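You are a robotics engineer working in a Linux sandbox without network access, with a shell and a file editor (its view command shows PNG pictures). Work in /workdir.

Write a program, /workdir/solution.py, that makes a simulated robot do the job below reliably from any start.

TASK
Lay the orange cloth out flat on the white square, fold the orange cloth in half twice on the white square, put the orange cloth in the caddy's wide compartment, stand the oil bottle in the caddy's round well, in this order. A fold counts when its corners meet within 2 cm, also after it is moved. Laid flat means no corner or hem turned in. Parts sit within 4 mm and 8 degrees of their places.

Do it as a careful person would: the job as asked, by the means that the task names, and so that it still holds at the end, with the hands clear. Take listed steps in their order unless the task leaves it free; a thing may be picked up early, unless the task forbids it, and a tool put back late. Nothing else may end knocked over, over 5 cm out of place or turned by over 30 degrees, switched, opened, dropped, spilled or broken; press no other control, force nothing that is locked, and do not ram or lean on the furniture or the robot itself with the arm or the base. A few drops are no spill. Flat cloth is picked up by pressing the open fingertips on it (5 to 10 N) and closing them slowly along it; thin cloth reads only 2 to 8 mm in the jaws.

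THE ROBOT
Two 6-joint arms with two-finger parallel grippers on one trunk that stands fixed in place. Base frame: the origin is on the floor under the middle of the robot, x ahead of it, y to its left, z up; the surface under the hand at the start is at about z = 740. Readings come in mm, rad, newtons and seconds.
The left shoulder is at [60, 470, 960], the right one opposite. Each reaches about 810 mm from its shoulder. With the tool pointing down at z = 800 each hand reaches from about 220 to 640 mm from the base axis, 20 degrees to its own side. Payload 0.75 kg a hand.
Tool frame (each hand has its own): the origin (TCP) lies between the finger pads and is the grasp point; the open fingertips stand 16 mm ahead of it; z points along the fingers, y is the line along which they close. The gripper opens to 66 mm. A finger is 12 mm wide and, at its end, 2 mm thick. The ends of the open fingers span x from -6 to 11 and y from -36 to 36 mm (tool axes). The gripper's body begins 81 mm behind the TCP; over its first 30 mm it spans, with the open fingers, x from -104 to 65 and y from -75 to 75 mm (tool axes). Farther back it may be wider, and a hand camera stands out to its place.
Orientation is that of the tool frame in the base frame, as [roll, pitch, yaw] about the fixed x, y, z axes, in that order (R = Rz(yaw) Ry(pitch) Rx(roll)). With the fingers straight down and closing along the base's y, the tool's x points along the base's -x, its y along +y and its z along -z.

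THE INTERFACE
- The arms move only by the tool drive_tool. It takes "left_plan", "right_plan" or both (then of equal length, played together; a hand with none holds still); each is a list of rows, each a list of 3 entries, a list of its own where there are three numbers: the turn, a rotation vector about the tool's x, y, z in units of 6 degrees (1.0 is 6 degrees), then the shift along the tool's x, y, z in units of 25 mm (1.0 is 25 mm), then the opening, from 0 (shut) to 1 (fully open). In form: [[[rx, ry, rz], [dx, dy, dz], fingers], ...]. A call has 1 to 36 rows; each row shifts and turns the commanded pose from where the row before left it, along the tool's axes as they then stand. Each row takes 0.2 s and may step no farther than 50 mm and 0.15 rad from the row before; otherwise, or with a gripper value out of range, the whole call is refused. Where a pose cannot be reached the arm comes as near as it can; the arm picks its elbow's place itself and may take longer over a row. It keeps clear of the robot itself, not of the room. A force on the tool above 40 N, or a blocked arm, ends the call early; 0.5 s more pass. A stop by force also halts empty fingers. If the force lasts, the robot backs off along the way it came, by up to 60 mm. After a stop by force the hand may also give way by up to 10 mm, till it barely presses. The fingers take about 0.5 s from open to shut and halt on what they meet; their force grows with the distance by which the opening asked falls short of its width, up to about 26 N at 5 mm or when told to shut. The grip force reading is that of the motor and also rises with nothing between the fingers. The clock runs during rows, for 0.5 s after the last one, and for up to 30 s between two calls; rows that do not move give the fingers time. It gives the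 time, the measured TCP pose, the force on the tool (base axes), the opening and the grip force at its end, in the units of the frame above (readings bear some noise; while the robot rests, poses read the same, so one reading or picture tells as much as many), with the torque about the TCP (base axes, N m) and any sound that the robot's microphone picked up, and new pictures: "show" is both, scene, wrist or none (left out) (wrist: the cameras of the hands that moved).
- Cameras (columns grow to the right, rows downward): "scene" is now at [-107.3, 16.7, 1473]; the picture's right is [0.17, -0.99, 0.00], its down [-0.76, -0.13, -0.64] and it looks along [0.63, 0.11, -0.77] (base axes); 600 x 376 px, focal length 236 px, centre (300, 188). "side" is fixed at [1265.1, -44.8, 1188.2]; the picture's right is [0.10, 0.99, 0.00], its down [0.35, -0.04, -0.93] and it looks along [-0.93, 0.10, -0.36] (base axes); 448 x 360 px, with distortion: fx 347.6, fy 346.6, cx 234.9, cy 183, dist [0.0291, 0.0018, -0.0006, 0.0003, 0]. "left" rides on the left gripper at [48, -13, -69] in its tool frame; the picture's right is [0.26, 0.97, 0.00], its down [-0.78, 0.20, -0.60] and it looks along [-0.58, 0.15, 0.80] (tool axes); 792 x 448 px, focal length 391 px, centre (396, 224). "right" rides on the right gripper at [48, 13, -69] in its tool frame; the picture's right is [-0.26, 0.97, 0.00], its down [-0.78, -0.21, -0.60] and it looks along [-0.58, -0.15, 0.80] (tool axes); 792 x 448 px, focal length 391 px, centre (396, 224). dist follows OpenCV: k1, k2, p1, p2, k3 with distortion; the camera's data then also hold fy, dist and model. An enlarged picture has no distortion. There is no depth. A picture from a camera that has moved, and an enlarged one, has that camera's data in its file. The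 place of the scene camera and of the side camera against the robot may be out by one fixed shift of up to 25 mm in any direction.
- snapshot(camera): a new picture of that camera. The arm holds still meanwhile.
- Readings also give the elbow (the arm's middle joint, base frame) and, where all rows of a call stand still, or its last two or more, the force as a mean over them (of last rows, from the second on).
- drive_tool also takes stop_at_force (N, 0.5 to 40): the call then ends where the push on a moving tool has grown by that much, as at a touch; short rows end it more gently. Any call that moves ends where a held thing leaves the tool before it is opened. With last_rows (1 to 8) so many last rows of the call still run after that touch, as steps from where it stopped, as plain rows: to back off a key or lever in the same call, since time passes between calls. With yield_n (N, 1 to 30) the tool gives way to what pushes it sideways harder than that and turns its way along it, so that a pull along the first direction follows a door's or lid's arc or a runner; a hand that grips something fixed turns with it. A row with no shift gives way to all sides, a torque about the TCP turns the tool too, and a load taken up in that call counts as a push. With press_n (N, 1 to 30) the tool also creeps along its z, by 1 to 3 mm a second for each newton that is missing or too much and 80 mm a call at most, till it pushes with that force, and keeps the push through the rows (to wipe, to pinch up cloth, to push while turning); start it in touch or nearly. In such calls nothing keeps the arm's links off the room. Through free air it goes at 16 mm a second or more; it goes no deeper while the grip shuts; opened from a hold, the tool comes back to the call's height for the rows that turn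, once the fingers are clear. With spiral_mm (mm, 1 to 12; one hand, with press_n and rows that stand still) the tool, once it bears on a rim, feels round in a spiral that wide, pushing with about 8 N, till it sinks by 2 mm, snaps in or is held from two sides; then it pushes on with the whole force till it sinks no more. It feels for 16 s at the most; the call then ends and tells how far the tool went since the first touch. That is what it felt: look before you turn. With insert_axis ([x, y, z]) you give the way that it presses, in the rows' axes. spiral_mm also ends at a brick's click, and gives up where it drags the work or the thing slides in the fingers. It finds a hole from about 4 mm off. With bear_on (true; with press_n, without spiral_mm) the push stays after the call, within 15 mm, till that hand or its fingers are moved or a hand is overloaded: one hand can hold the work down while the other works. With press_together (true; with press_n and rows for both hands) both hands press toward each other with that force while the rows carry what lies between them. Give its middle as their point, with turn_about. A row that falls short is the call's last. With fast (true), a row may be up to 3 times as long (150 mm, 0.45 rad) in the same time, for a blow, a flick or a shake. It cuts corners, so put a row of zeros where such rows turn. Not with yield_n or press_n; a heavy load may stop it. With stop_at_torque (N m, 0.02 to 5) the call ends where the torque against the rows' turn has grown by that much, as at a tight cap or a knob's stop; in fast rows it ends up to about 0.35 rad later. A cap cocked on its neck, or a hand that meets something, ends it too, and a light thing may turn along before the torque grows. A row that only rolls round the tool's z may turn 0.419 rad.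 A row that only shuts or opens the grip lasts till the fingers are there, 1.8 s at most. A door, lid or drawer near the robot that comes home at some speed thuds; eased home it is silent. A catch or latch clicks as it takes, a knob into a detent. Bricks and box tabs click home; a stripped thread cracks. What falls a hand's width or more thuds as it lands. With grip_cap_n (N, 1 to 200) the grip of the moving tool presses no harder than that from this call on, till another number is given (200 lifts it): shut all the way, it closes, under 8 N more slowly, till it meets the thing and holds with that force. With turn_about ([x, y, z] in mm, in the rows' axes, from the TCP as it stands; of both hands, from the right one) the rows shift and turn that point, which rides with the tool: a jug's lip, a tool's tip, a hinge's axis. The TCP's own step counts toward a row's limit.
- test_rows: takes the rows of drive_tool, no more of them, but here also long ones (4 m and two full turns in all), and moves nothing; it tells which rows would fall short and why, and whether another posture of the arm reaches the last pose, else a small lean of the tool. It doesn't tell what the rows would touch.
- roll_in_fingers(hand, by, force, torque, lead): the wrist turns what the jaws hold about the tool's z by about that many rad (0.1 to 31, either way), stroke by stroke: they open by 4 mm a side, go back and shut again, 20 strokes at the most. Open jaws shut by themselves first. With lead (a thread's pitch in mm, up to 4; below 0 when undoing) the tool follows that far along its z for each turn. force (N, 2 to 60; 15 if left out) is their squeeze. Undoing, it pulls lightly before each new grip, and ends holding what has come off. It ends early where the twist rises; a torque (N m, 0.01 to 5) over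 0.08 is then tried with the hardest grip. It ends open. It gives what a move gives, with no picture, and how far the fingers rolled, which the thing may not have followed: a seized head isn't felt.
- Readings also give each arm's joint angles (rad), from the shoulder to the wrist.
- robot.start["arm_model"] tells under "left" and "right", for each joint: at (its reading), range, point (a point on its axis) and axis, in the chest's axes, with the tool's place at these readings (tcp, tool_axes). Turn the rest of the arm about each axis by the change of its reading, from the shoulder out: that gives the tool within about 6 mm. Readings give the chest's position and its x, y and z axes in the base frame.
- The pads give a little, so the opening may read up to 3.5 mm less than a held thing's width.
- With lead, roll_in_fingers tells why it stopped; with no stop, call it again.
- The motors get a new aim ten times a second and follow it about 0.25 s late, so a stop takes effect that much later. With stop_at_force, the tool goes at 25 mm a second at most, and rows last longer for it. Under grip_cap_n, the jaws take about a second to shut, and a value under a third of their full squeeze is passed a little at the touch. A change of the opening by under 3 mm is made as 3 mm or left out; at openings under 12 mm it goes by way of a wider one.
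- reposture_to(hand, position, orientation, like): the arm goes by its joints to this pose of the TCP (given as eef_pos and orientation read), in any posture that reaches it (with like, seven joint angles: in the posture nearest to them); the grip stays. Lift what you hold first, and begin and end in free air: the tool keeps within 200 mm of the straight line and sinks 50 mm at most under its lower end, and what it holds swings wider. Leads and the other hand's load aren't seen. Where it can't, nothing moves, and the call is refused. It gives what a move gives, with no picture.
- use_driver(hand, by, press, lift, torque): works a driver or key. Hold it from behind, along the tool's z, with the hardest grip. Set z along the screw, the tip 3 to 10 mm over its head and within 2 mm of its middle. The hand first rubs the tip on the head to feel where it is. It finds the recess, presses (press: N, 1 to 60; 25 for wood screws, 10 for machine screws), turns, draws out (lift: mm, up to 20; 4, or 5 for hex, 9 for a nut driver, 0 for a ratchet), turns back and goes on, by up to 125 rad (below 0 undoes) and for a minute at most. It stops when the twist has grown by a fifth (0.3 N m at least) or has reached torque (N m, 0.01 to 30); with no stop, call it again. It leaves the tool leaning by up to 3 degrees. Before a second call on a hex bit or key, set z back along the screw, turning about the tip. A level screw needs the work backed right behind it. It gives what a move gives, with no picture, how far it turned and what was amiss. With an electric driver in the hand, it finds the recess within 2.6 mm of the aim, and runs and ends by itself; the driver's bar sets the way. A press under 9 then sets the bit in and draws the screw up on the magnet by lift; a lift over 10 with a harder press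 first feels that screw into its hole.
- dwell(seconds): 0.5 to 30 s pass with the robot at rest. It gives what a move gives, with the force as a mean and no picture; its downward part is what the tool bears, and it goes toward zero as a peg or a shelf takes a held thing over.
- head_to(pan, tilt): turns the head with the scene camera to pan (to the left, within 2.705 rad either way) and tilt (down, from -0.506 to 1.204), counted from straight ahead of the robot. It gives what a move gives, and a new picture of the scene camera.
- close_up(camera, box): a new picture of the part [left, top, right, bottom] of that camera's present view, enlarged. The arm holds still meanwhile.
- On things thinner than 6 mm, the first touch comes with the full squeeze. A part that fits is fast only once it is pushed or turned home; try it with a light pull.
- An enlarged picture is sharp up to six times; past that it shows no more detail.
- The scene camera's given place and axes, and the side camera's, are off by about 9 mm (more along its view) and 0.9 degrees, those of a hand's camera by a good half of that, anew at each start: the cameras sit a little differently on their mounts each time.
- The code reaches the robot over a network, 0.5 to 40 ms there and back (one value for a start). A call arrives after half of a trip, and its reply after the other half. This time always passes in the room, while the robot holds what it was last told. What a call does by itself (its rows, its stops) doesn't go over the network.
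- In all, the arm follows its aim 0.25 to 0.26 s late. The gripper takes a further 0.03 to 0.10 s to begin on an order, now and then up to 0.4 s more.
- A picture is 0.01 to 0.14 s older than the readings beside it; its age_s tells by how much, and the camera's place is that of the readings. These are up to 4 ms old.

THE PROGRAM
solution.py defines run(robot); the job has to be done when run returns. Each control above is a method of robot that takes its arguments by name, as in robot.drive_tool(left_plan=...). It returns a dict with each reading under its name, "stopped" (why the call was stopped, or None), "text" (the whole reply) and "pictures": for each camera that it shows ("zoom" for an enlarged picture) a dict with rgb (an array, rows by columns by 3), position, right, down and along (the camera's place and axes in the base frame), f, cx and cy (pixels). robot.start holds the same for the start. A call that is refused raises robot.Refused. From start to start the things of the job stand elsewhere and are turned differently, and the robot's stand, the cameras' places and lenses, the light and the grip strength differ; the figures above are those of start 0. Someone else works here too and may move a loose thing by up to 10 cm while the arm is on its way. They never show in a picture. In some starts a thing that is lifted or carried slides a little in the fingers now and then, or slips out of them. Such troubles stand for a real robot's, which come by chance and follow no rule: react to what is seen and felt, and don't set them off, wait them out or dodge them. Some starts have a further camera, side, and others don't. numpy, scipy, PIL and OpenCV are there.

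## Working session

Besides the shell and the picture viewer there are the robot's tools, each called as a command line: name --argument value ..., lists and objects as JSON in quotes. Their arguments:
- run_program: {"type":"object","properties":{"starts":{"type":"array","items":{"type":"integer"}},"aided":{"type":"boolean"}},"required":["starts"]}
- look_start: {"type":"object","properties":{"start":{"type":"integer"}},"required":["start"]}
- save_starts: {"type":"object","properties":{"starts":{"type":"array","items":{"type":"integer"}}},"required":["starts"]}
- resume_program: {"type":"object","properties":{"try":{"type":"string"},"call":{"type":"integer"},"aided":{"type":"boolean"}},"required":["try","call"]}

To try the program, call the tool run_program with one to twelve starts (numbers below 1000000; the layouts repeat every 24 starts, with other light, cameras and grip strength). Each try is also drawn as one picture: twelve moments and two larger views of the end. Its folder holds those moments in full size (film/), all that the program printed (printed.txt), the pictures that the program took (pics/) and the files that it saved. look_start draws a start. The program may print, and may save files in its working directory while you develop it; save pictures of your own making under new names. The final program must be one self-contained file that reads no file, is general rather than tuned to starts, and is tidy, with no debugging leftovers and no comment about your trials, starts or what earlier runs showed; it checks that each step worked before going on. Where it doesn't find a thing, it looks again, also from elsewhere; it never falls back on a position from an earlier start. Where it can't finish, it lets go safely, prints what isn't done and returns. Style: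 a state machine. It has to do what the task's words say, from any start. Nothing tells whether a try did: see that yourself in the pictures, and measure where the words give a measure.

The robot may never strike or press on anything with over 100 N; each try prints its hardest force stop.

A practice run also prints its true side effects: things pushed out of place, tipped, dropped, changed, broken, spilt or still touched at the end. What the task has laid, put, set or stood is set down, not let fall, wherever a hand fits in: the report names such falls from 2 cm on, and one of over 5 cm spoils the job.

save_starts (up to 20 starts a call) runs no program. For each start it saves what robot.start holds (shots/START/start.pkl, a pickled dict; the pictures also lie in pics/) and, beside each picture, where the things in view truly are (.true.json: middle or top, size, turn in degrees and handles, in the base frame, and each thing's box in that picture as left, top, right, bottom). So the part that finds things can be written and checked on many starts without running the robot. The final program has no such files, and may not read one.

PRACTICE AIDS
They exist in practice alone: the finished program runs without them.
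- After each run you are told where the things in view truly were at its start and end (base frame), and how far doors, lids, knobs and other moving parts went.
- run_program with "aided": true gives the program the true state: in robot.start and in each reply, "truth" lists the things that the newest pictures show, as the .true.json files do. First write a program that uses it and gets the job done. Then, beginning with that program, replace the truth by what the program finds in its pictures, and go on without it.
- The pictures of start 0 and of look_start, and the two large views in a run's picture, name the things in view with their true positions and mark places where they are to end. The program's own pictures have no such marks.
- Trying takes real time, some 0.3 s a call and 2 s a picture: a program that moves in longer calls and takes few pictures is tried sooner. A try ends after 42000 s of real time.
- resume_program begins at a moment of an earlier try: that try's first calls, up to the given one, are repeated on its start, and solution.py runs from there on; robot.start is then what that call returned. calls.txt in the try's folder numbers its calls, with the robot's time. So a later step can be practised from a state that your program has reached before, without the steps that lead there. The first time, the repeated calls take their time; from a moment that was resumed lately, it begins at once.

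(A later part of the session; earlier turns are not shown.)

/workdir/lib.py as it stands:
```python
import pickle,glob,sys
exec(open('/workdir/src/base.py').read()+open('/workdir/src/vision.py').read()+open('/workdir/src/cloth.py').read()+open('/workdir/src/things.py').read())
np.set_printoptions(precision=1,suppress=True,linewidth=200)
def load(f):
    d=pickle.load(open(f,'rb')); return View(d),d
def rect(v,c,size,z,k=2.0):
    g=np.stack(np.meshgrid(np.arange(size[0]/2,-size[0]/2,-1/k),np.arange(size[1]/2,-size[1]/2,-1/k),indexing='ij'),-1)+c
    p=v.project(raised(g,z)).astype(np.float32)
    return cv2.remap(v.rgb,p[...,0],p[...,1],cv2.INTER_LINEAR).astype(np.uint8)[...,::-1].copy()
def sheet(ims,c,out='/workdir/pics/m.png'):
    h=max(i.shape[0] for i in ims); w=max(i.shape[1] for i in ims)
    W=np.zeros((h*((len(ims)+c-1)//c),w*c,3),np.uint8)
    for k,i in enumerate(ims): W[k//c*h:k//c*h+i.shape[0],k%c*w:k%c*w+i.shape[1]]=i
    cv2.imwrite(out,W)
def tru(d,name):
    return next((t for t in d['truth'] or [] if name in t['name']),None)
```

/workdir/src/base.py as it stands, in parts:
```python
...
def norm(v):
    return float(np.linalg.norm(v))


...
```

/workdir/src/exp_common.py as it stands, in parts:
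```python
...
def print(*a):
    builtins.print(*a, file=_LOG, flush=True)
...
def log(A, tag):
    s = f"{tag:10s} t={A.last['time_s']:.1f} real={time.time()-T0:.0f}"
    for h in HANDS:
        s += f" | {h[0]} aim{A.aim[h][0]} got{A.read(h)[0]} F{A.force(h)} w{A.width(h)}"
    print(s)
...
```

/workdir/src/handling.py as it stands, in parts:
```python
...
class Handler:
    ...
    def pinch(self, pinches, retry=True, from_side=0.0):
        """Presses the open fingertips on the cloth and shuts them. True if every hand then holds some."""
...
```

View /workdir/pics/m.png

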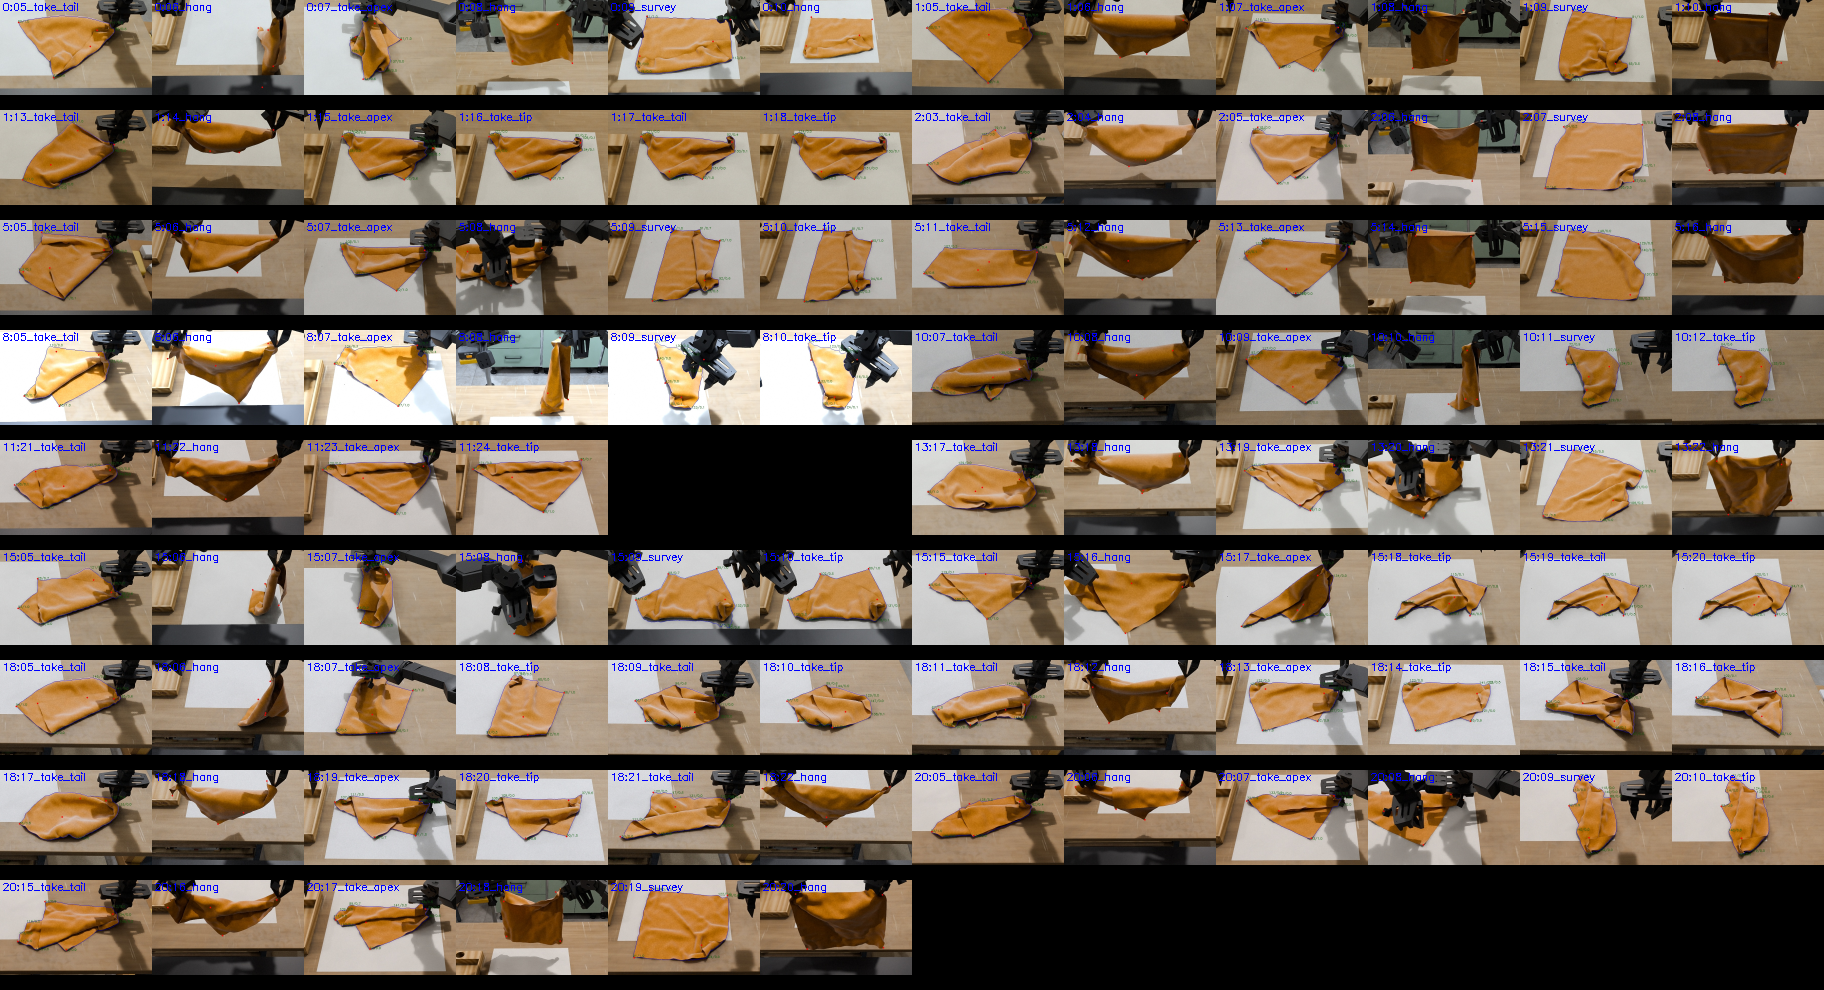

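```bash
cd /workdir; python3 - <<'E'
import re,glob
for s in (0,1,2,4,5,8,10,11,13,15,18,20):
    for b in open(f'runs/015_start{s}/log.txt').read().split('## ')[1:]:
        n=b.split()[0]
        if n in('take_tail','take_apex','take_hem','fold_once','fold_twice') and 'shut' in b and not (s==0 and n=='take_hem'):
            o=f'{s} {n} {b.split()[1]} '
            for l in b.split('\n'):
                if l[:4] in('down','shut','hang','laid'):
                    o+=' '+l[:4]+'('+','.join(m[0]+' '+m[2]+(' z%s F%s'%(m[3].split()[-1],m[1].split()[-1]) if m[3] else '') for m in re.findall(r'\| (\w) at\[[^\]]*\] lag\[[^\]]*\] F\[([^\]]*)\] w([\d.]+)(?: off\[([^\]]*)\])?',l))+')'
                if 'STOP' in l: o+=' STOP:'+l[l.find(':')+1:][:60]
                if 'LAY' in l: o+=' '+re.sub('np.float64|[()\']','',l[l.find('['):])
            print(o[:400])
E
```

```text
0 take_tail 58.5  down(l 35.5 z1.2 F7.9) shut(l 1.3 z1.2 F7.1) hang(l 0.0,r 2.7) laid(l 0.0,r 2.7)
0 take_apex 74.6  down(l 37.0 z1.2 F9.5) shut(l 4.4 z1. F6.6) [right, 0.45, 0.0, 0.0, 38.0, left, -1.66, 0.34, 0.0, 38.0] hang(l 4.2,r 2.5) laid(l 4.0,r 2.7)
1 take_tail 58.3  down(l 35.5 z0.9 F5.) shut(l 1.8 z0.4 F5.6) hang(l 1.8,r 2.2) laid(l 1.8,r 2.2)
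1 take_apex 74.4  down(l 36.8 z0.2 F5.1) shut(l 2.6 z-0. F5.7) [right, 0.25, 0.0, 0.0, 38.0, left, -1.49, 0.5, 0.55, 38.0] hang(l 2.6,r 2.2) laid(l 2.6,r 2.2)
1 take_hem 101.8  down(l 34.9 z-0.2 F6.2,r 35.0 z0.2 F6.7) shut(l 2.7 z0.2 F-3.9,r 3.4 z0.9 F-2.9) [left, -1.39, 0.42, 0.32, 36.0, right, 1.43, 0.2, 0.0, 36.0] hang(l 2.9,r 3.4) laid(l 2.6,r 3.4)
1 take_tail 149.2  down(l 35.5 z1.1 F4.7) shut(l 2.2 z0.5 F5.1) hang(l 2.2,r 4.3) laid(l 2.2,r 4.3)
2 take_tail 42.5  down(l 35.5 z1.1 F8.8) shut(l 1.9 z0.9 F5.7) hang(l 1.9,r 1.9) laid(l 1.9,r 1.9)
2 take_apex 58.6  down(l 36.8 z0.7 F8.1) shut(l 2.6 z0.4 F5.3) [right, 0.45, 0.0, 0.0, 46.0, left, -2.21, 0.14, 0.15, 38.0] hang(l 2.6,r 1.9) laid(l 2.6,r 1.9)
2 take_hem 87.6  down(l 35.2 z0.4 F8.5,r 36.8 z-0.6 F3.5) shut(l 2.6 z0.6 F0.3,r 3.2 z-0.3 F0.5) [left, -1.51, 0.32, 0.11, 36.0, right, 1.52, 0.36, 0.0, 36.0] hang(l 2.6,r 3.2) laid(l 2.6,r 2.2)
2 fold_once 117.1  down(l 39.7 z-0.3 F10.7,r 38.7 z-0.8 F7.3) shut(l 2.2 z-0.1 F8.3,r 2.9 z-0.7 F4.7) hang(l 2.2,r 2.6) laid(l 2.2,r 3.2)
2 fold_twice 144.2  down(l 44.2 z1. F9.2,r 44.2 z1.3 F8.) shut(l 4.2 z1.3 F7.6,r 2.6 z1.2 F3.) hang(l 3.8,r 2.6) laid(l 3.8,r 3.2)
4 take_tail 217.7  down(l 35.0 z-0.4 F8.8) shut(l 1.8 z0.1 F5.7) hang(l 1.8,r 3.6) laid(l 1.8,r 3.8)
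5 take_tail 58.7  down(l 35.5 z1.9 F9.6) shut(l 2.5 z2. F7.5) hang(l 2.5,r 2.8) laid(l 2.5,r 2.8)
5 take_apex 74.7  down(l 37.5 z1.1 F7.7) shut(l 2.5 z1.2 F6.6) [right, 0.15, 0.0, 0.0, 38.0, left, -1.51, 0.42, 0.6, 38.0] STOP: row 1 (row 1: the arm would meet the other arm; short by 32 hang(l 2.5,r 2.8) laid(l 2.5,r 2.5)
5 take_tail 120.5  down(l 35.2 z1.6 F7.2) shut(l 2.5 z1.9 F7.3) hang(l 2.5,r 1.8) laid(l 2.5,r 1.8)
5 take_apex 136.5  down(l 36.8 z1.3 F10.7) shut(l 3.5 z1.2 F8.2) [right, 0.57, 0.58, 0.0, 38.0, left, -2.2, 0.16, 0.0, 38.0] hang(l 3.2,r 2.0) laid(l 3.2,r 1.8)
5 take_hem 164.0  down(l 35.0 z-0.1 F8.8,r 35.0 z-1.7 F6.) shut(l 2.8 z0.1 F-2.4,r 2.5 z-1. F-4.1) [left, -1.83, 0.0, 0.0, 36.0, right, 1.31, 0.3, 0.0, 36.0] hang(l 2.5,r 2.5) laid(l 2.5,r 2.5) STOP: row 5 (row 5: joint 2 at its end (1 is at the shoulder); sh
5 fold_once 195.3  down(l 39.2 z-0.2 F12.4,r 39.5 z-1.5 F8.9) shut(l 3.0 z0. F10.1,r 3.0 z-1.6 F6.8) hang(l 2.8,r 3.0) laid(l 2.8,r 2.2)
5 fold_twice 224.3  down(l 45.0 z1.6 F11.,r 45.2 z0.1 F7.5) shut(l 5.0 z1.8 F8.1,r 3.0 z0.1 F3.8) hang(l 4.8,r 3.0) laid(l 4.5,r 3.0)
8 take_tail 59.6  down(l 36.0 z3.2 F-4.6) shut(l 2.0 z3.3 F5.) hang(l 2.0,r 2.6) laid(l 2.0,r 2.6)
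8 take_apex 77.0  down(l 37.0 z1.1 F7.7) shut(l 1.0 z0.9 F5.5) [right, 0.7, 0.0, 0.0, 38.0, left, -1.97, 0.36, 0.0, 38.0] hang(l 0.3,r 2.6) laid(l 0.3,r 2.6)
10 take_tail 75.8  down(l 35.0 z-0.2 F7.3) shut(l 2.4 z-0.2 F7.) hang(l 2.4,r 2.1) laid(l 2.4,r 2.1)
10 take_apex 91.5  down(l 38.5 z0.1 F6.5) shut(l 0.7 z0. F6.) [right, 0.47, 0.0, 0.0, 38.0, left, -1.47, 0.42, 0.57, 38.0] hang(l 0.3,r 2.1) laid(l 0.3,r 2.1)
11 take_tail 203.1  down(l 35.0 z-0.2 F7.) shut(l 2.3 z-0.3 F6.9) hang(l 2.2,r 1.4) laid(l 2.2,r 1.4)
13 take_tail 172.8  down(l 35.0 z-0.9 F7.3) shut(l 2.0 z-0.8 F6.3) hang(l 2.0,r 2.3) laid(l 2.0,r 2.3)
13 take_apex 188.4  down(l 37.0 z0.2 F8.) shut(l 1.0 z0.5 F7.6) [right, 0.36, 0.0, 0.0, 38.0, left, -1.61, 0.42, 0.47, 38.0] STOP: row 2 (row 2: the arm would meet the other arm; short by 16 hang(l 1.0,r 2.3) laid(l 0.7,r 2.0)
13 take_hem 214.8  down(l 38.0 z0.7 F7.1,r 37.6 z0.8 F8.9) shut(l 2.6 z0.7 F6.2,r 5.0 z1.1 F6.6) [left, -0.44, 0.5, 0.0, 38.0, right, -0.44, 0.0, 0.0, 38.0] hang(l 2.6,r 5.0) laid(l 2.6,r 4.6)
15 take_tail 59.7  down(l 35.0 z-1. F4.3) shut(l 1.1 z-1.3 F5.) hang(l 1.1,r 3.4) laid(l 1.1,r 3.4)
15 take_apex 75.4  down(l 36.9 z-1.3 F6.7) shut(l 8.4 z-1.4 F5.4) [right, 0.09, 0.0, 0.0, 38.0, left, -1.54, 0.54, 0.0, 38.0] STOP: row 2 (row 2: the arm would meet the other arm; short by 15 hang(l 8.4,r 3.4) laid(l 3.0,r 3.4)
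15 take_tail 160.6  STOP: row 1 (row 1: joint 6 at its end (1 is at the shoulder); sh down(l 35.7 z-4.2 F3.6) STOP: row 3 (row 3: joint 6 at its end (1 is at the shoulder); sh shut(l 22.0 z-4.6 F8.8) STOP: row 4 (row 4: joint 6 at its end (1 is at the shoulder); sh hang(l 1.9,r 2.7) STOP: row 14 (row 14: joint 6 at its end (1 is at the shoulder);  laid(l 1.9,r 3.0)
18 take_tail 56.7  down(l 35.0 z1. F8.) shut(l 1.9 z1. F6.3) hang(l 0.0,r 3.6) laid(l 0.0,r 4.1)
18 take_tail 122.6  down(l 35.0 z1.8 F8.7) shut(l 2.6 z2.2 F7.6) hang(l 2.4,r 1.7) laid(l 2.4,r 1.7)
18 take_tail 181.4  down(l 35.5 z0.9 F7.9) shut(l 2.2 z1.2 F6.5) hang(l 2.2,r 2.6) laid(l 2.4,r 2.9)
18 take_tail 222.2  down(l 35.3 z1.2 F6.6) shut(l 2.9 z1.6 F5.7) hang(l 2.6,r 2.4) laid(l 2.6,r 2.4)
20 take_tail 58.6  down(l 33.6 z-0.5 F6.6) shut(l 2.7 z-0.4 F5.2) hang(l 2.7,r 2.1) laid(l 2.7,r 2.1)
20 take_apex 75.3  STOP: row 15 (row 15: the arm would meet the other arm; short by  STOP: row 2 (row 2: the arm would meet the other arm; short by 8. down(l 39.9 z47.6 F3.7) STOP: row 1 (row 1: the arm would meet the other arm; short by 6. shut(l 32.8 z41.1 F4.1) [right, -0.13, 0.0, 0.0, 38.0, left, -1.6, 0.42, 0.48, 38.0] STOP: row 1 (row 1: the arm would meet the other arm; short by 18 hang(l 0
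20 take_tail 167.8  down(l 35.7 z-0.4 F5.) shut(l 2.5 z-0.7 F5.7) hang(l 2.5,r 2.1) laid(l 2.5,r 2.1)
20 take_apex 184.0  down(l 36.5 z0.1 F8.4) shut(l 2.5 z-0.1 F6.7) [right, 0.44, 0.0, 0.0, 52.0, left, 0.57, 0.2, 0.15, 38.0] hang(l 2.5,r 2.1) laid(l 2.5,r 2.1)
20 take_hem 205.2  down(l 32.3 z0.6 F8.4,r 32.5 z-1. F6.5) shut(l 0.0 z0.6 F-2.6,r 2.1 z-0.8 F0.4) down(l 47.9 z0.4 F8.1) shut(l 2.3 z-0. F-0.3) [left, -1.08, 0.12, 0.0, 48.0, right, 0.95, 0.02, 0.0, 34.0] hang(l 2.3,r 2.1) laid(l 2.3,r 2.1)
```

```bash
cd /workdir; ls runs/015_start5/*.jpg | tail -8; python3 - <<'E'
from lib import *
ims=[]
for s,ks in ((2,(7,9,10,11,12,13,14,18)),(5,(15,17,18,19,20,21,22)),(20,(21,))):
    for k in ks:
        g=glob.glob(f'runs/015_start{s}/a{k:02d}*.jpg')
        if g: im=cv2.imread(g[0]); im=cv2.resize(im,None,fx=.8,fy=.8); cv2.putText(im,g[0][9:],(2,12),0,.5,(255,0,0),1); ims.append(im)
sheet(ims,4)
E
sed -n '/## survey 182/,$p' runs/015_start5/log.txt | cut -c1-260
```

```text
runs/015_start5/a14_hang.jpg
runs/015_start5/a15_survey.jpg
runs/015_start5/a16_hang.jpg
runs/015_start5/a17_survey.jpg
runs/015_start5/a18_survey.jpg
runs/015_start5/a19_hang.jpg
runs/015_start5/a20_check_half.jpg
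runs/015_start5/a21_hang.jpg
## survey 182.9
LOOK survey area 0.96 [[397, -76, 741], [667, -83, 754], [614, 212, 741], [390, 210, 747]] 0.92 {'top_z': 762.0}
   sheet sides [296.5 304.4 281.9 306. ] gaps [26.3  3.1 16.5 12.4] wav [5.  5.8 4.8 5.4] yaw 0.05 mid [ 24.5 -49.2] corner [0.  0.6 0.6 1. ]
## tug 186.2
dragdown t=189.9 real=1780 | l at[399.9 184.1 741.1] lag[-0.3  0.4  5.1] F[-6.4  5.8 13.8] w16.0 | r at[399.9 -81.5 739.9] lag[-1.1  0.8  3.9] F[-3.5 -4.9  8.9] w16.0
dragged  t=191.4 real=1792 | l at[351.9 210.8 741.3] lag[ 4.9 -1.7  5.3] F[ 8.3 -6.3  0.8] w16.0 | r at[352.2 -47.4 740.7] lag[5.2 0.  4.7] F[ 8.4 10.5 -0.7] w16.0
## survey 192.6
LOOK survey area 1.00 [[346, -56, 741], [626, -69, 755], [593, 222, 741], [343, 235, 749]] 0.96 {'top_z': 762.0}
   sheet sides [296.7 305.8 291.3 311.8] gaps [18.1  0.  10.8  8.1] wav [1.2 3.7 2.1 2.4] yaw 0.01 mid [-15.1 -28.9] corner [0.  0.6 0.6 1. ]
## fold_once 195.3
down     t=200.7 real=1820 | l at[478.9 222.3 740.3] lag[0.7 0.7 4.3] F[-9.7  4.5 12.4] w39.2 off[ 0.7  0.7 -0.2] | r at[478.4 -58.2 739.5] lag[0.4 0.8 3. ] F[-1.7 -2.6  8.9] w39.5 off[ 0.4  0.8 -1.5]
shut     t=208.8 real=1932 | l at[480.5 220.3 740.5] lag[ 2.3 -1.2  4.5] F[-3.6  3.  10.1] w3.0 off[ 2.3 -1.2  0. ] | r at[480.4 -57.5 739.5] lag[2.3 1.5 2.9] F[-8.4 -8.7  6.8] w3.0 off[ 2.3  1.5 -1.6]
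LOOK hang None [[592, -73, 776], [607, -63, 781], [561, 231, 783], [556, 228, 782]] 0.12 {'top_z': 923.0}
hang     t=211.6 real=1982 | l at[573.7 215.8 909.1] lag[-1.3 -0.1  2.1] F[10.7 -4.6 -0.9] w2.8 | r at[574.8 -63.3 903.9] lag[-0.2 -0.4 -3.1] F[20.6 18.   1.3] w3.0
laid     t=214.0 real=2039 | l at[345.3 215.7 744.8] lag[ 0.3 -0.3 -1.2] F[ 7.5 -6.2 -5.5] w2.8 | r at[344.1 -62.3 745.4] lag[-0.9  0.6 -0.6] F[ 8.  12.1 -5.6] w2.2
## check_half 220.5
LOOK check_half area 0.50 [[480, -77, 750], [480, -73, 757], [482, 235, 741], [478, 233, 741]] 0.5 {'top_z': 757.0}
   sheet sides [143.9 319.1 140.9 309.7] gaps [0.  8.2 7.  0. ] wav [1.3 3.  1.4 4.7] yaw -0.01 mid [-81.  -32.6] corner [1.  0.7 1.  1. ]
## fold_twice 224.3
down     t=228.7 real=2204 | l at[474.   73.7 742.1] lag[-1.  -2.3  6.1] F[-11.1   9.8  11. ] w45.0 off[-1.  -2.3  1.6] | r at[356.9  82.  746.4] lag[-0.1  2.9  4.6] F[ -4.4 -13.2   7.5] w45.2 off[-0.1  2.9  0.1]
shut     t=232.5 real=2330 | l at[475.7  71.5 742.3] lag[ 0.6 -4.4  6.3] F[-11.4  11.6   8.1] w5.0 off[ 0.6 -4.4  1.8] | r at[361.3  82.5 746.4] lag[4.3 3.4 4.6] F[ 0.7 -0.8  3.8] w3.0 off[4.3 3.4 0.1]
LOOK hang None [[584, 51, 767], [587, 59, 771], [565, 80, 763], [568, 83, 765]] 0.08 {'top_z': 919.0}
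hang     t=237.3 real=2420 | l at[556.8  76.1 901.9] lag[-3.2 -1.9 -3.1] F[ 9.6 -8.2 -4.2] w4.8 | r at[556.9 -35.1 907. ] lag[-3.1  2.8  2. ] F[-18.4  -9.1  -0.3] w3.0
laid     t=239.7 real=2451 | l at[350.   74.  749.7] lag[-0.  -4.   3.7] F[  9.4 -12.3  -1.9] w4.5 | r at[351.5 -35.8 754.6] lag[1.5 2.2 2.8] F[ 7.7  8.2 -4.3] w3.0
END <bound method Job.check_quarter of <<run_path>.Exp object at 0x7f7ddc1b9940>> 241.7
```

View /workdir/pics/m.png

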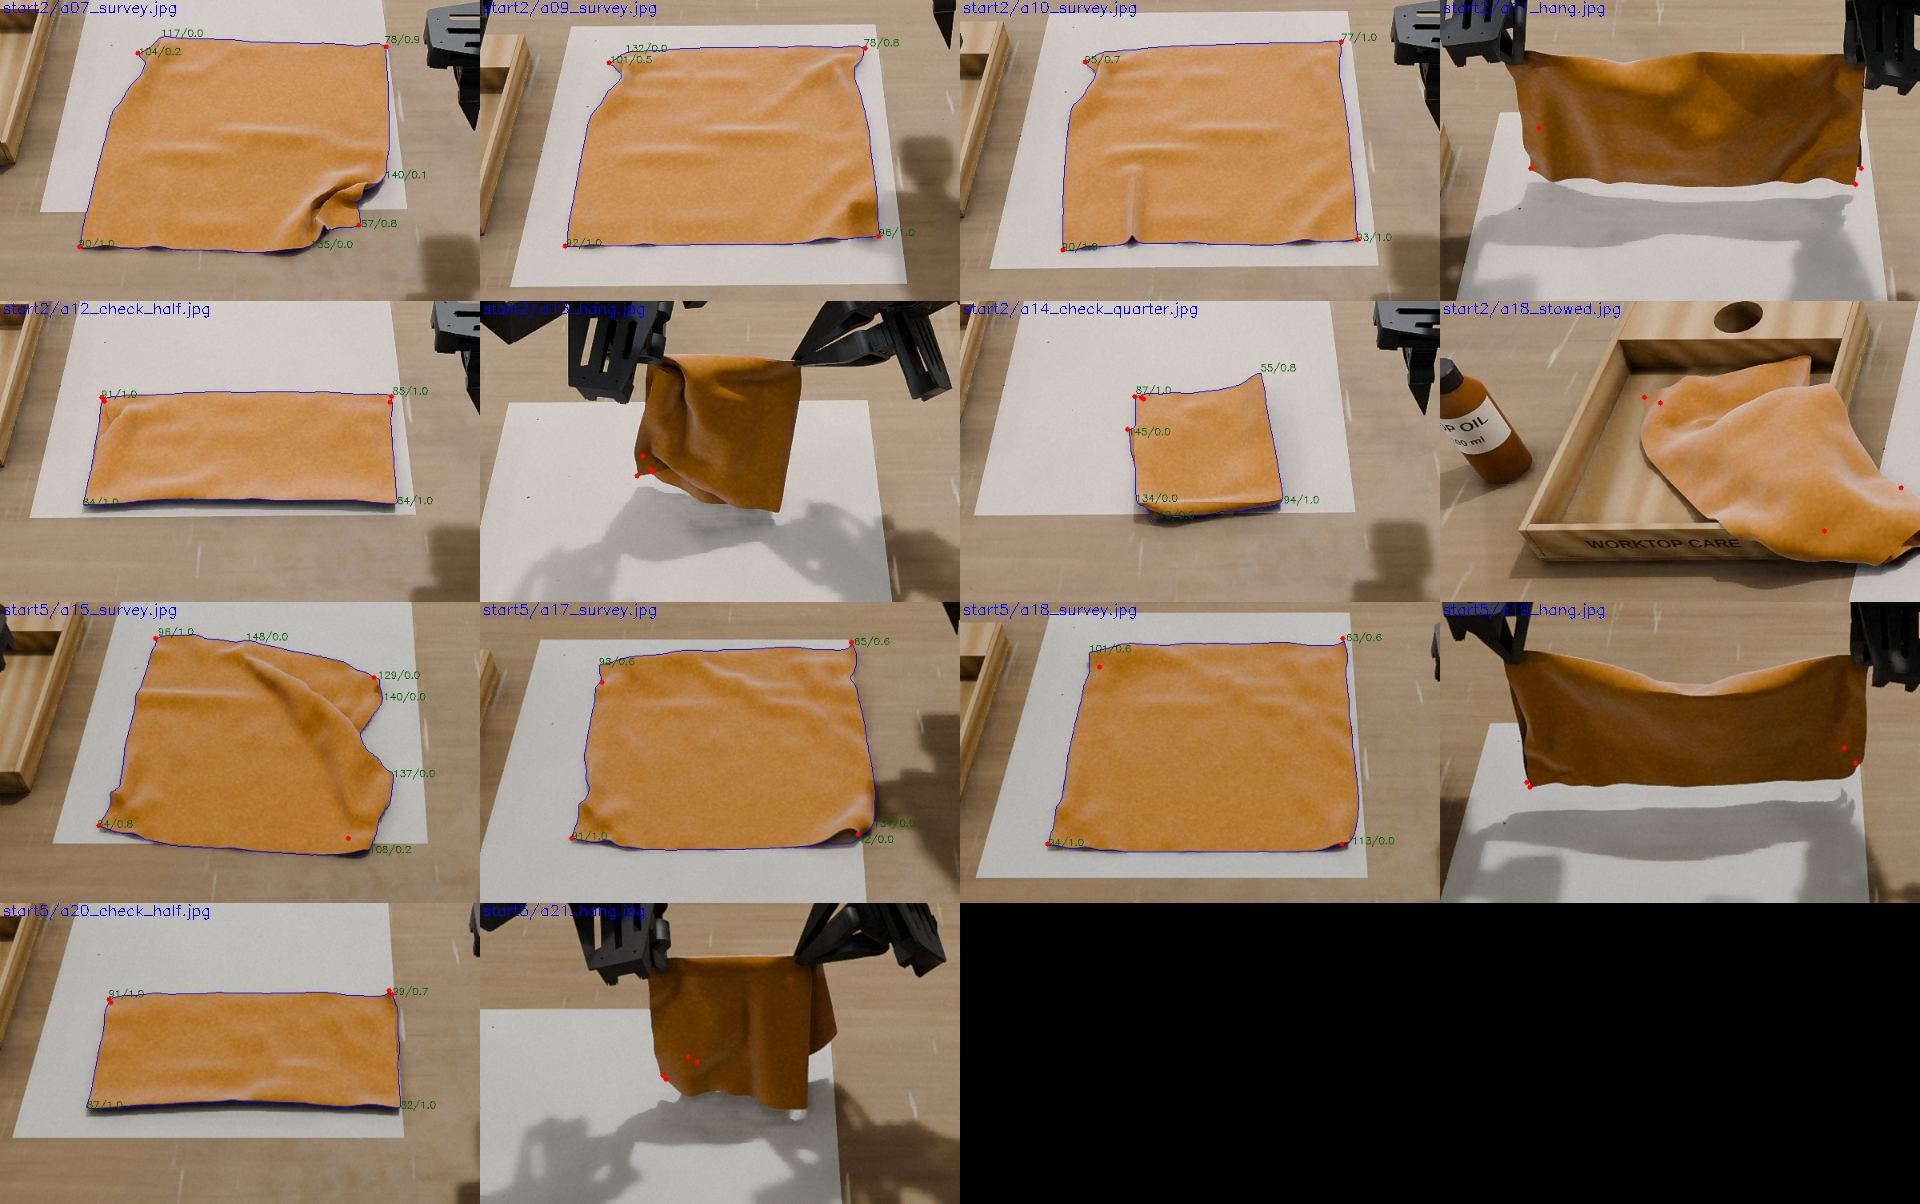

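View /workdir/runs/015_start5/film.png

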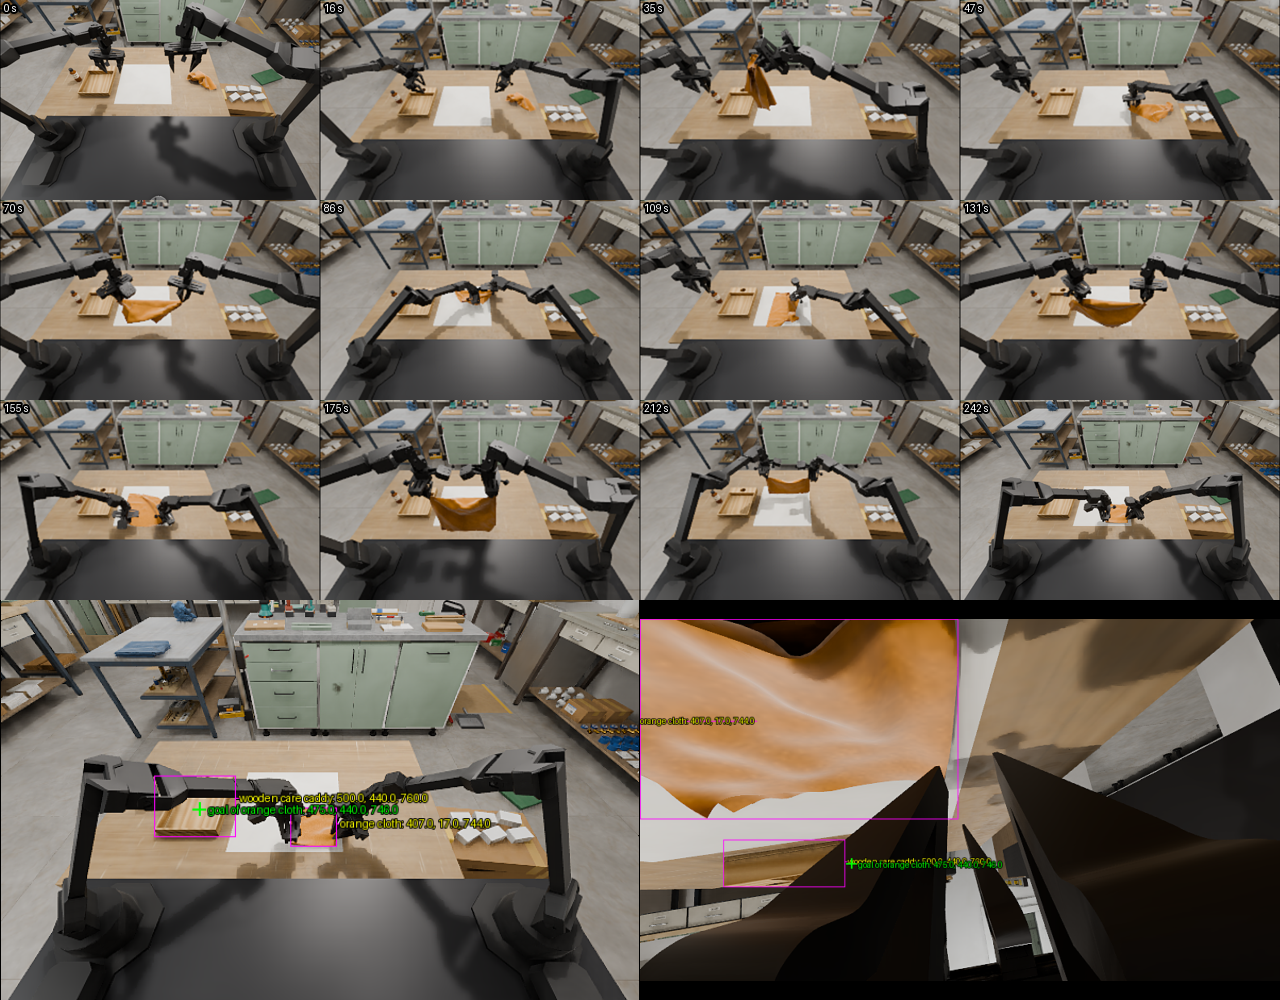

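```bash
cd /workdir; python3 - <<'E'
from lib import *
ims=[]
for f in sorted(glob.glob('runs/0*_start*/v*.pkl')):
    try: v,d=load(f)
    except Exception as e: continue
    t=d.get('truth')
    if not isinstance(t,dict) or t['lies_open']<.88: continue
    C=np.array(t['own_corners']); s=np.linalg.norm(np.roll(C,-1,0)-C,axis=1)
    print(f[5:],t['lies_open'],s.astype(int),int(norm(C[0]-C[2])),int(norm(C[1]-C[3])),C[:,2]-740,t.get('top_z'))
E
cat shots/0/pics/*scene*.true.json | head -c 900
```

```text
007_start10/v15_free.pkl 0.97 [296 301 276 295] 412 414 [10.  1.  1.  1.] 758.0
007_start10/v19_free.pkl 0.98 [280 293 290 301] 420 402 [6. 1. 1. 1.] 753.0
007_start10/v22_end.pkl 0.98 [286 299 285 296] 424 400 [6. 1. 1. 1.] 754.0
007_start11/v16_hang.pkl 0.88 [237 264 285 305] 400 368 [ 1.  1. 10.  1.] 768.0
007_start11/v17_shaken.pkl 0.88 [237 264 285 305] 400 368 [ 1.  1. 10.  1.] 768.0
007_start11/v18_free.pkl 0.88 [237 264 285 305] 400 368 [ 1.  1. 10.  1.] 768.0
007_start2/v19_free.pkl 0.97 [280 306 292 309] 428 411 [11.  1.  1.  1.] 755.0
007_start2/v25_end.pkl 0.96 [276 306 294 298] 427 403 [11.  1.  1.  8.] 753.0
008_start10/v05_survey.pkl 0.89 [294 271 234 281] 370 390 [13.  1.  1.  1.] 765.0
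008_start10/v06_survey.pkl 0.96 [278 281 291 289] 411 394 [13.  1.  1.  4.] 754.0
008_start10/v07_trial.pkl 0.91 [286 278 286 263] 405 383 [13.  1.  1.  1.] 758.0
008_start10/v10_survey.pkl 0.92 [264 263 294 272] 401 370 [4. 1. 3. 3.] 760.0
008_start10/v12_trial.pkl 0.95 [278 276 296 289] 412 393 [9. 1. 2. 5.] 758.0
008_start10/v13_trial.pkl 0.96 [278 284 287 289] 415 389 [10.  2.  8.  4.] 756.0
008_start10/v15_survey.pkl 0.93 [265 258 289 282] 403 369 [1. 1. 1. 8.] 760.0
008_start10/v17_trial.pkl 0.94 [272 264 283 289] 412 370 [1. 1. 1. 9.] 758.0
008_start11/v07_survey.pkl 0.88 [279 316 241 223] 399 339 [25.  1.  4. 11.] 767.0
008_start11/v08_trial.pkl 0.94 [270 292 272 265] 393 382 [25.  1. 12.  1.] 765.0
008_start11/v10_trial.pkl 0.91 [257 292 267 275] 383 387 [25.  1. 14.  1.] 765.0
008_start13/v07_survey.pkl 0.94 [290 299 218 270] 388 371 [12.  1.  1.  8.] 768.0
008_start13/v08_survey.pkl 0.96 [279 290 261 265] 418 352 [11.  1.  1. 10.] 760.0
008_start13/v09_survey.pkl 0.93 [288 280 253 267] 403 364 [11.  1.  1. 25.] 765.0
008_start13/v10_survey.pkl 0.92 [269 279 264 261] 404 352 [10.  3.  1. 22.] 762.0
008_start13/v11_survey.pkl 0.94 [290 291 259 269] 411 371 [13.  6.  1. 28.] 768.0
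008_start13/v12_survey.pkl 0.92 [255 268 268 255] 398 339 [ 2.  1.  2. 27.] 767.0
008_start13/v13_survey.pkl 0.89 [282 294 232 291] 403 373 [10.  9.  1.  1.] 777.0
008_start2/v07_survey.pkl 0.95 [288 286 281 286] 406 401 [7. 1. 1. 1.] 759.0
008_start2/v09_trial.pkl 0.97 [268 275 287 298] 421 375 [7. 4. 2. 1.] 757.0
008_start2/v10_survey.pkl 0.93 [248 271 291 280] 404 364 [2. 2. 2. 1.] 758.0
008_start2/v12_survey.pkl 0.92 [266 246 269 286] 385 368 [5. 1. 2. 7.] 761.0
008_start2/v14_survey.pkl 0.91 [259 202 251 286] 358 343 [5. 6. 1. 1.] 761.0
008_start6/v09_survey.pkl 0.94 [252 289 288 291] 415 376 [1. 1. 1. 1.] 759.0
008_start6/v10_trial.pkl 0.97 [271 290 277 295] 416 385 [ 1.  1.  2. 13.] 753.0
008_start6/v11_survey.pkl 0.9 [275 283 231 275] 390 361 [ 1.  1.  1. 12.] 772.0
008_start6/v12_survey.pkl 0.96 [262 293 274 272] 401 377 [ 1.  2.  1. 19.] 759.0
008_start8/v17_survey.pkl 0.91 [257 302 270 226] 369 372 [ 1. 10.  8. 22.] 762.0
008_start8/v18_trial.pkl 0.89 [263 288 256 242] 367 373 [ 1.  1.  3. 22.] 763.0
008_start8/v20_trial.pkl 0.93 [278 303 268 275] 407 388 [ 2.  1.  9. 22.] 762.0
015_start2/v07_survey.pkl 0.92 [256 281 266 303] 428 350 [1. 1. 2. 2.] 766.0
015_start2/v09_survey.pkl 0.95 [281 311 266 307] 428 396 [1. 3. 2. 1.] 755.0
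015_start2/v10_survey.pkl 0.95 [292 292 268 311] 423 399 [1. 3. 2. 1.] 756.0
015_start5/v17_survey.pkl 0.92 [270 300 224 286] 360 403 [ 1. 14.  1.  7.] 762.0
015_start5/v18_survey.pkl 0.96 [280 293 250 291] 371 415 [ 1. 15.  1.  9.] 762.0
{"time_s": 0.0, "things": [{"name": "orange cloth", "centre": [434.0, -340.0, 761.0], "corners": [[334.0, -350.0, 742.0], [384.0, -446.0, 742.0], [504.0, -318.0, 761.0], [456.0, -250.0, 741.0]], "top_z": 795.0, "own_corners": [[487.0, -353.0, 741.0], [456.0, -250.0, 741.0], [454.0, -362.0, 773.0], [384.0, -446.0, 742.0]], "lies_open": 0.22, "box": [396, 193, 456, 242]}, {"name": "white square", "top": [450.0, 60.0, 740.0], "size": [380.0, 380.0], "yaw": -90.0}, {"name": "caddy's wide compartment", "top": [425.0, 390.0, 746.0], "size": [190.0, 196.0], "yaw": -90.0}, {"name": "brown oil bottle", "centre": [402.0, 564.0, 797.0], "size": [40.0, 40.0, 114.0], "yaw": -81.0, "tilt": 0, "foot_top_z": [740.0, 854.0], "box": [170, 170, 190, 196]}, {"name": "wooden care caddy", "centre": [450.0, 390.0, 760.0], "size": [204.0, 260.0, 40.0], "yaw": -90.0, "tilt": 0, "foot_top_z": [740.0, 780.0], "box
```

```bash
cd /workdir
cat src/r6.py; cat src/vision.py | sed -n 1,110p; grep -n "^ *[0-9]" runs/015_start2/calls.txt | sed -n 55,75p | cut -c1-150; grep STATE runs/015_start2/log.txt | cut -c1-200
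```

```text
def savev(J, tag, v, **k):
    pickle.dump(dict(rgb=v.rgb.astype(np.uint8), position=v.position, right=v.axes[:, 0], down=v.axes[:, 1], along=v.axes[:, 2], f=v.f, cx=v.centre[0] + .5, cy=v.centre[1] + .5, square=J.square, dS=J.dS, truth=J.robot.seen.get('truth'), hands={h: (*J.arms.pose(h), J.arms.width(h)) for h in HANDS}, **k), open(f'{tag}.pkl', 'wb'))

def run(robot):
    J = begin(robot); A = J.arms; S = J.square
    C = S + [0, 330]; B = np.array(truth(robot.start, 'brown oil bottle')['centre'])[:2] + J.dS
    A.move({'left': [(np.array([330, 60, 1050.]), attitude(-0.6), 66)], 'right': [(np.array([340, -470, 1010.]), attitude())]})
    savev(J, 'c_scene', J.eyes.scene(raised(rectangle(S + [0, 400], (480, 520)), 780)))
    savev(J, 'c_caddy', J.eyes.scene(raised(rectangle(C, (330, 280)), 770)))
    savev(J, 'c_bottle', J.eyes.scene(np.vstack([raised(rectangle(B, 90), 740), raised(rectangle(B, 90), 860)])))
    for tag, P, z, yaw in (('over', C + [-20, 60], 1050, 0), ('well', C + [100, 0], 900, 0), ('bot', B, 930, 0)):
        P = np.array([max(P[0], 300), P[1]])
        A.move({'left': [(raised(P, z), attitude(radial('left', P)), 66)]}); A.rest(['left'], show='wrist')
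        savev(J, 'w_' + tag, J.eyes.wrist('left'))
    J.park()
    g = 1.0 if S[1] > -20 else -1.0; far, near = ('left', 'right') if g > 0 else ('right', 'left')
    y = np.clip(g * 60, S[1] - 40, S[1] + 40); xf = max(S[0] - 50, 490)
    tf = next(t for t in np.arange(0, .8, .01) if extension(far, np.array([xf, y, 745]), attitude(0, t)) < 583)
    for tn, gap in ((0.75, 150), (0.75, 128), (0.6, 128), (0.45, 128)):
        P = {far: (np.array([xf, y, 0]), attitude(0, tf)), near: (np.array([xf - gap, y, 0]), attitude(0, tn))}
        if gap == 150: A.move({h: [(P[h][0] + [0, SIDE[h] * 160, 860], P[h][1], 50)] for h in HANDS})
        ok = A.move({h: [(P[h][0] + 765 * UP, P[h][1], 50)] for h in HANDS}, speed=120)
        print('GEO', tf, tn, gap, ok, [l for l in A.last['text'].split('\n') if 'hand' in l and ':' in l][:3], {h: round(extension(h, P[h][0] + 765 * UP, P[h][1])) for h in HANDS}); J.note('geo')
        savev(J, f'g_{tn}_{gap}', J.eyes.scene(np.vstack([raised(rectangle(np.array([xf - 60, y]), 250), 740), raised(rectangle(np.array([xf - 60, y]), 250), 980)])))
        if 'side' in robot.start['pictures']:
            cam = robot.start['pictures']['side']; r = zoom(robot, 'side', cam, np.array([xf - 60, y, 860]), 200); cv2.imwrite(f'side_{tn}_{gap}.jpg', r['pictures']['zoom']['rgb'][..., ::-1])
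        if not ok: break
    for h in HANDS:
        savev(J, 'w_geo_' + h, View(robot.snapshot(camera=h)['pictures'][h]))
    A.move({h: [(P[h][0] + [0, SIDE[h] * 160, 860],)] for h in HANDS})


# ---------------------------------------------------------------- pictures

class View:
    """A picture with the place and axes of its camera."""

    def __init__(self, picture):
        self.rgb = np.asarray(picture["rgb"], np.float32)
        self.position = np.array(picture["position"], float)
        u, _, vt = np.linalg.svd(np.column_stack([picture[k] for k in ("right", "down", "along")]))
        self.axes = u @ vt
        self.f = float(picture["f"])
        self.centre = np.array([picture["cx"], picture["cy"]], float) - 0.5
        self.size = np.array(self.rgb.shape[1::-1])

    def placed(self, position, axes):
        other = copy.copy(self)
        other.position, other.axes = position, axes
        return other

    def project(self, points):
        local = (np.asarray(points, float) - self.position) @ self.axes
        return self.centre + self.f * local[..., :2] / np.maximum(local[..., 2:], 1.0)

    def rays(self, pixels):
        flat = (np.asarray(pixels, float) - self.centre) / self.f
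        return np.concatenate([flat, np.ones_like(flat[..., :1])], -1) @ self.axes.T

    def on_plane(self, pixels, z):
        rays = self.rays(pixels)
        return self.position[:2] + rays[..., :2] * (z - self.position[2]) / np.minimum(rays[..., 2:], -1e-3)

    def inside(self, pixels, margin=0):
        return np.all((pixels >= margin) & (pixels <= self.size - 1 - margin), -1)

    def clear_of_stand(self, pixels):
        return self.on_plane(pixels, STAND_TOP)[..., 0] > STAND_FRONT

    def region(self, corners):
        """The pixels that a flat convex outline covers."""
        corners = np.asarray(corners, float)
        rim = np.concatenate([np.linspace(a, b, 20) for a, b in zip(corners, np.roll(corners, -1, 0))])
        rim = rim[(rim - self.position) @ self.axes[:, 2] > 20]
        mask = np.zeros(self.rgb.shape[:2], np.uint8)
        if len(rim) > 2:
            cv2.fillConvexPoly(mask, cv2.convexHull(np.round(self.project(rim)).astype(np.int32)), 1)
        return mask > 0


def sample(image, pixels):
    pixels = np.asarray(pixels, float)
    return ndimage.map_coordinates(image, [pixels[..., 1], pixels[..., 0]], order=1, mode="nearest")


def warmth(rgb):
    return (rgb[..., 0] - rgb[..., 2]) / (rgb[..., 0] + rgb[..., 2] + 6.0)


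def square_rim(view, middle, slack=90.0, z=TABLE):
    """Pixels on the border between the white square and the wood."""
    rgb = cv2.GaussianBlur(view.rgb, (0, 0), 1.0)
    warm, blue = warmth(rgb), rgb[..., 2]
    core = view.region(raised(rectangle(middle, SQUARE - 120), z))
    if core.sum() < 200:
        return np.zeros((0, 2))
    level = np.percentile(blue[core], 85)
    white = np.median(warm[core & (blue > 0.8 * level)])
    around = view.region(raised(rectangle(middle, SQUARE + 250), z)) & (warm > white + 0.05) & (blue > 0.3 * level)
    if around.sum() < 200:
        return np.zeros((0, 2))
    wood = np.median(warm[around])
    pale = (warm < (white + wood) / 2) & (blue > 0.45 * level)
    labels, count = ndimage.label(cv2.morphologyEx(pale.astype(np.uint8), cv2.MORPH_OPEN, np.ones((5, 5))))
    mask = labels == 1 + np.argmax(np.bincount(labels[core], minlength=count + 2)[1:])
    outlines, _ = cv2.findContours(mask.astype(np.uint8), cv2.RETR_EXTERNAL, cv2.CHAIN_APPROX_NONE)
    if not outlines:
        return np.zeros((0, 2))
    pixels = max(outlines, key=len)[::4, 0].astype(float)
    near_rim = np.abs(np.abs(view.on_plane(pixels, z) - middle[:2]).max(1) - SQUARE / 2) < slack
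    pixels = pixels[view.inside(pixels, 8) & near_rim & view.clear_of_stand(pixels)]
    soft = cv2.GaussianBlur(mask.astype(np.float32), (0, 0), 3.0)
    outward = -np.stack([sample(np.gradient(soft, axis=a), pixels) for a in (1, 0)], -1)
    outward /= np.linalg.norm(outward, axis=1, keepdims=True) + 1e-9
    steps = np.linspace(-4, 4, 33)
    profile = sample(blue, pixels[:, None] + steps[:, None] * outward[:, None])
    share = (profile - profile[:, -1:]) / np.maximum(profile[:, :1] - profile[:, -1:], 1.0)
    edge = pixels + outward * (np.clip(share, 0, 1).mean(1, keepdims=True) - 0.5) * 8.25
    beyond = sample(warm, pixels + 6 * outward)
    good = (np.abs(beyond - wood) < 0.6 * (wood - white)) & (profile[:, -1] > 0.3 * profile[:, 0])
    return edge[good & (profile[:, -1] < 0.92 * profile[:, 0])]


def rim_misfit(view, pixels, middle, yaw, z=TABLE):
    """How many pixels each rim point lies off the nearest side of the square."""
    local = turned(view.on_plane(pixels, z) - middle[:2], -yaw)
    side = np.argmax(np.stack([-local[:, 1], local[:, 0], local[:, 1], -local[:, 0]]), 0)
    corners = raised(rectangle(middle, SQUARE, yaw), z) - view.position
    normals = np.cross(corners, np.roll(corners, -1, 0))
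    normals /= np.linalg.norm((normals @ view.axes)[:, :2], axis=1, keepdims=True)
    return view.f * np.sum(view.rays(pixels) * normals[side], 1)


def rough_square(view):
    """The middle of the square from its far and side edges (the robot may hide the near one), or None."""
    step = 5.0
    grid = np.stack(np.meshgrid(np.arange(150, 950, step), np.arange(-500, 500, step), indexing="ij"), -1)
    pixels = view.project(raised(grid, TABLE))
    blue = np.log(sample(view.rgb[..., 2], pixels) + 10)
    half, contrasts = SQUARE / 2 / step, []
55:55 94.8 s drive_tool
56:56 98.3 s drive_tool
57:57 98.3 s close_up
58:58 101.7 s drive_tool
59:59 102.5 s drive_tool
60:60 103.2 s drive_tool
61:61 104.8 s drive_tool
62:62 106.0 s drive_tool
63:63 108.9 s drive_tool
64:64 108.9 s close_up
65:65 109.0 s close_up
66:66 111.4 s drive_tool
67:67 112.3 s drive_tool
68:68 113.6 s drive_tool
69:69 114.7 s drive_tool
70:70 117.1 s drive_tool
71:71 117.1 s close_up
72:72 117.2 s close_up
73:73 120.8 s drive_tool
74:74 122.2 s drive_tool
75:75 129.4 s drive_tool
STATE {'square': [545.9594063369486, 61.49597637044177], 'yaw': 0.0058202368097132265, 'dS': [-4.040593663051368, 1.4959763704417668], 'offsets': {'left': [0.02038, -0.00047, 0.00315, -0.04846, 0.0190
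```

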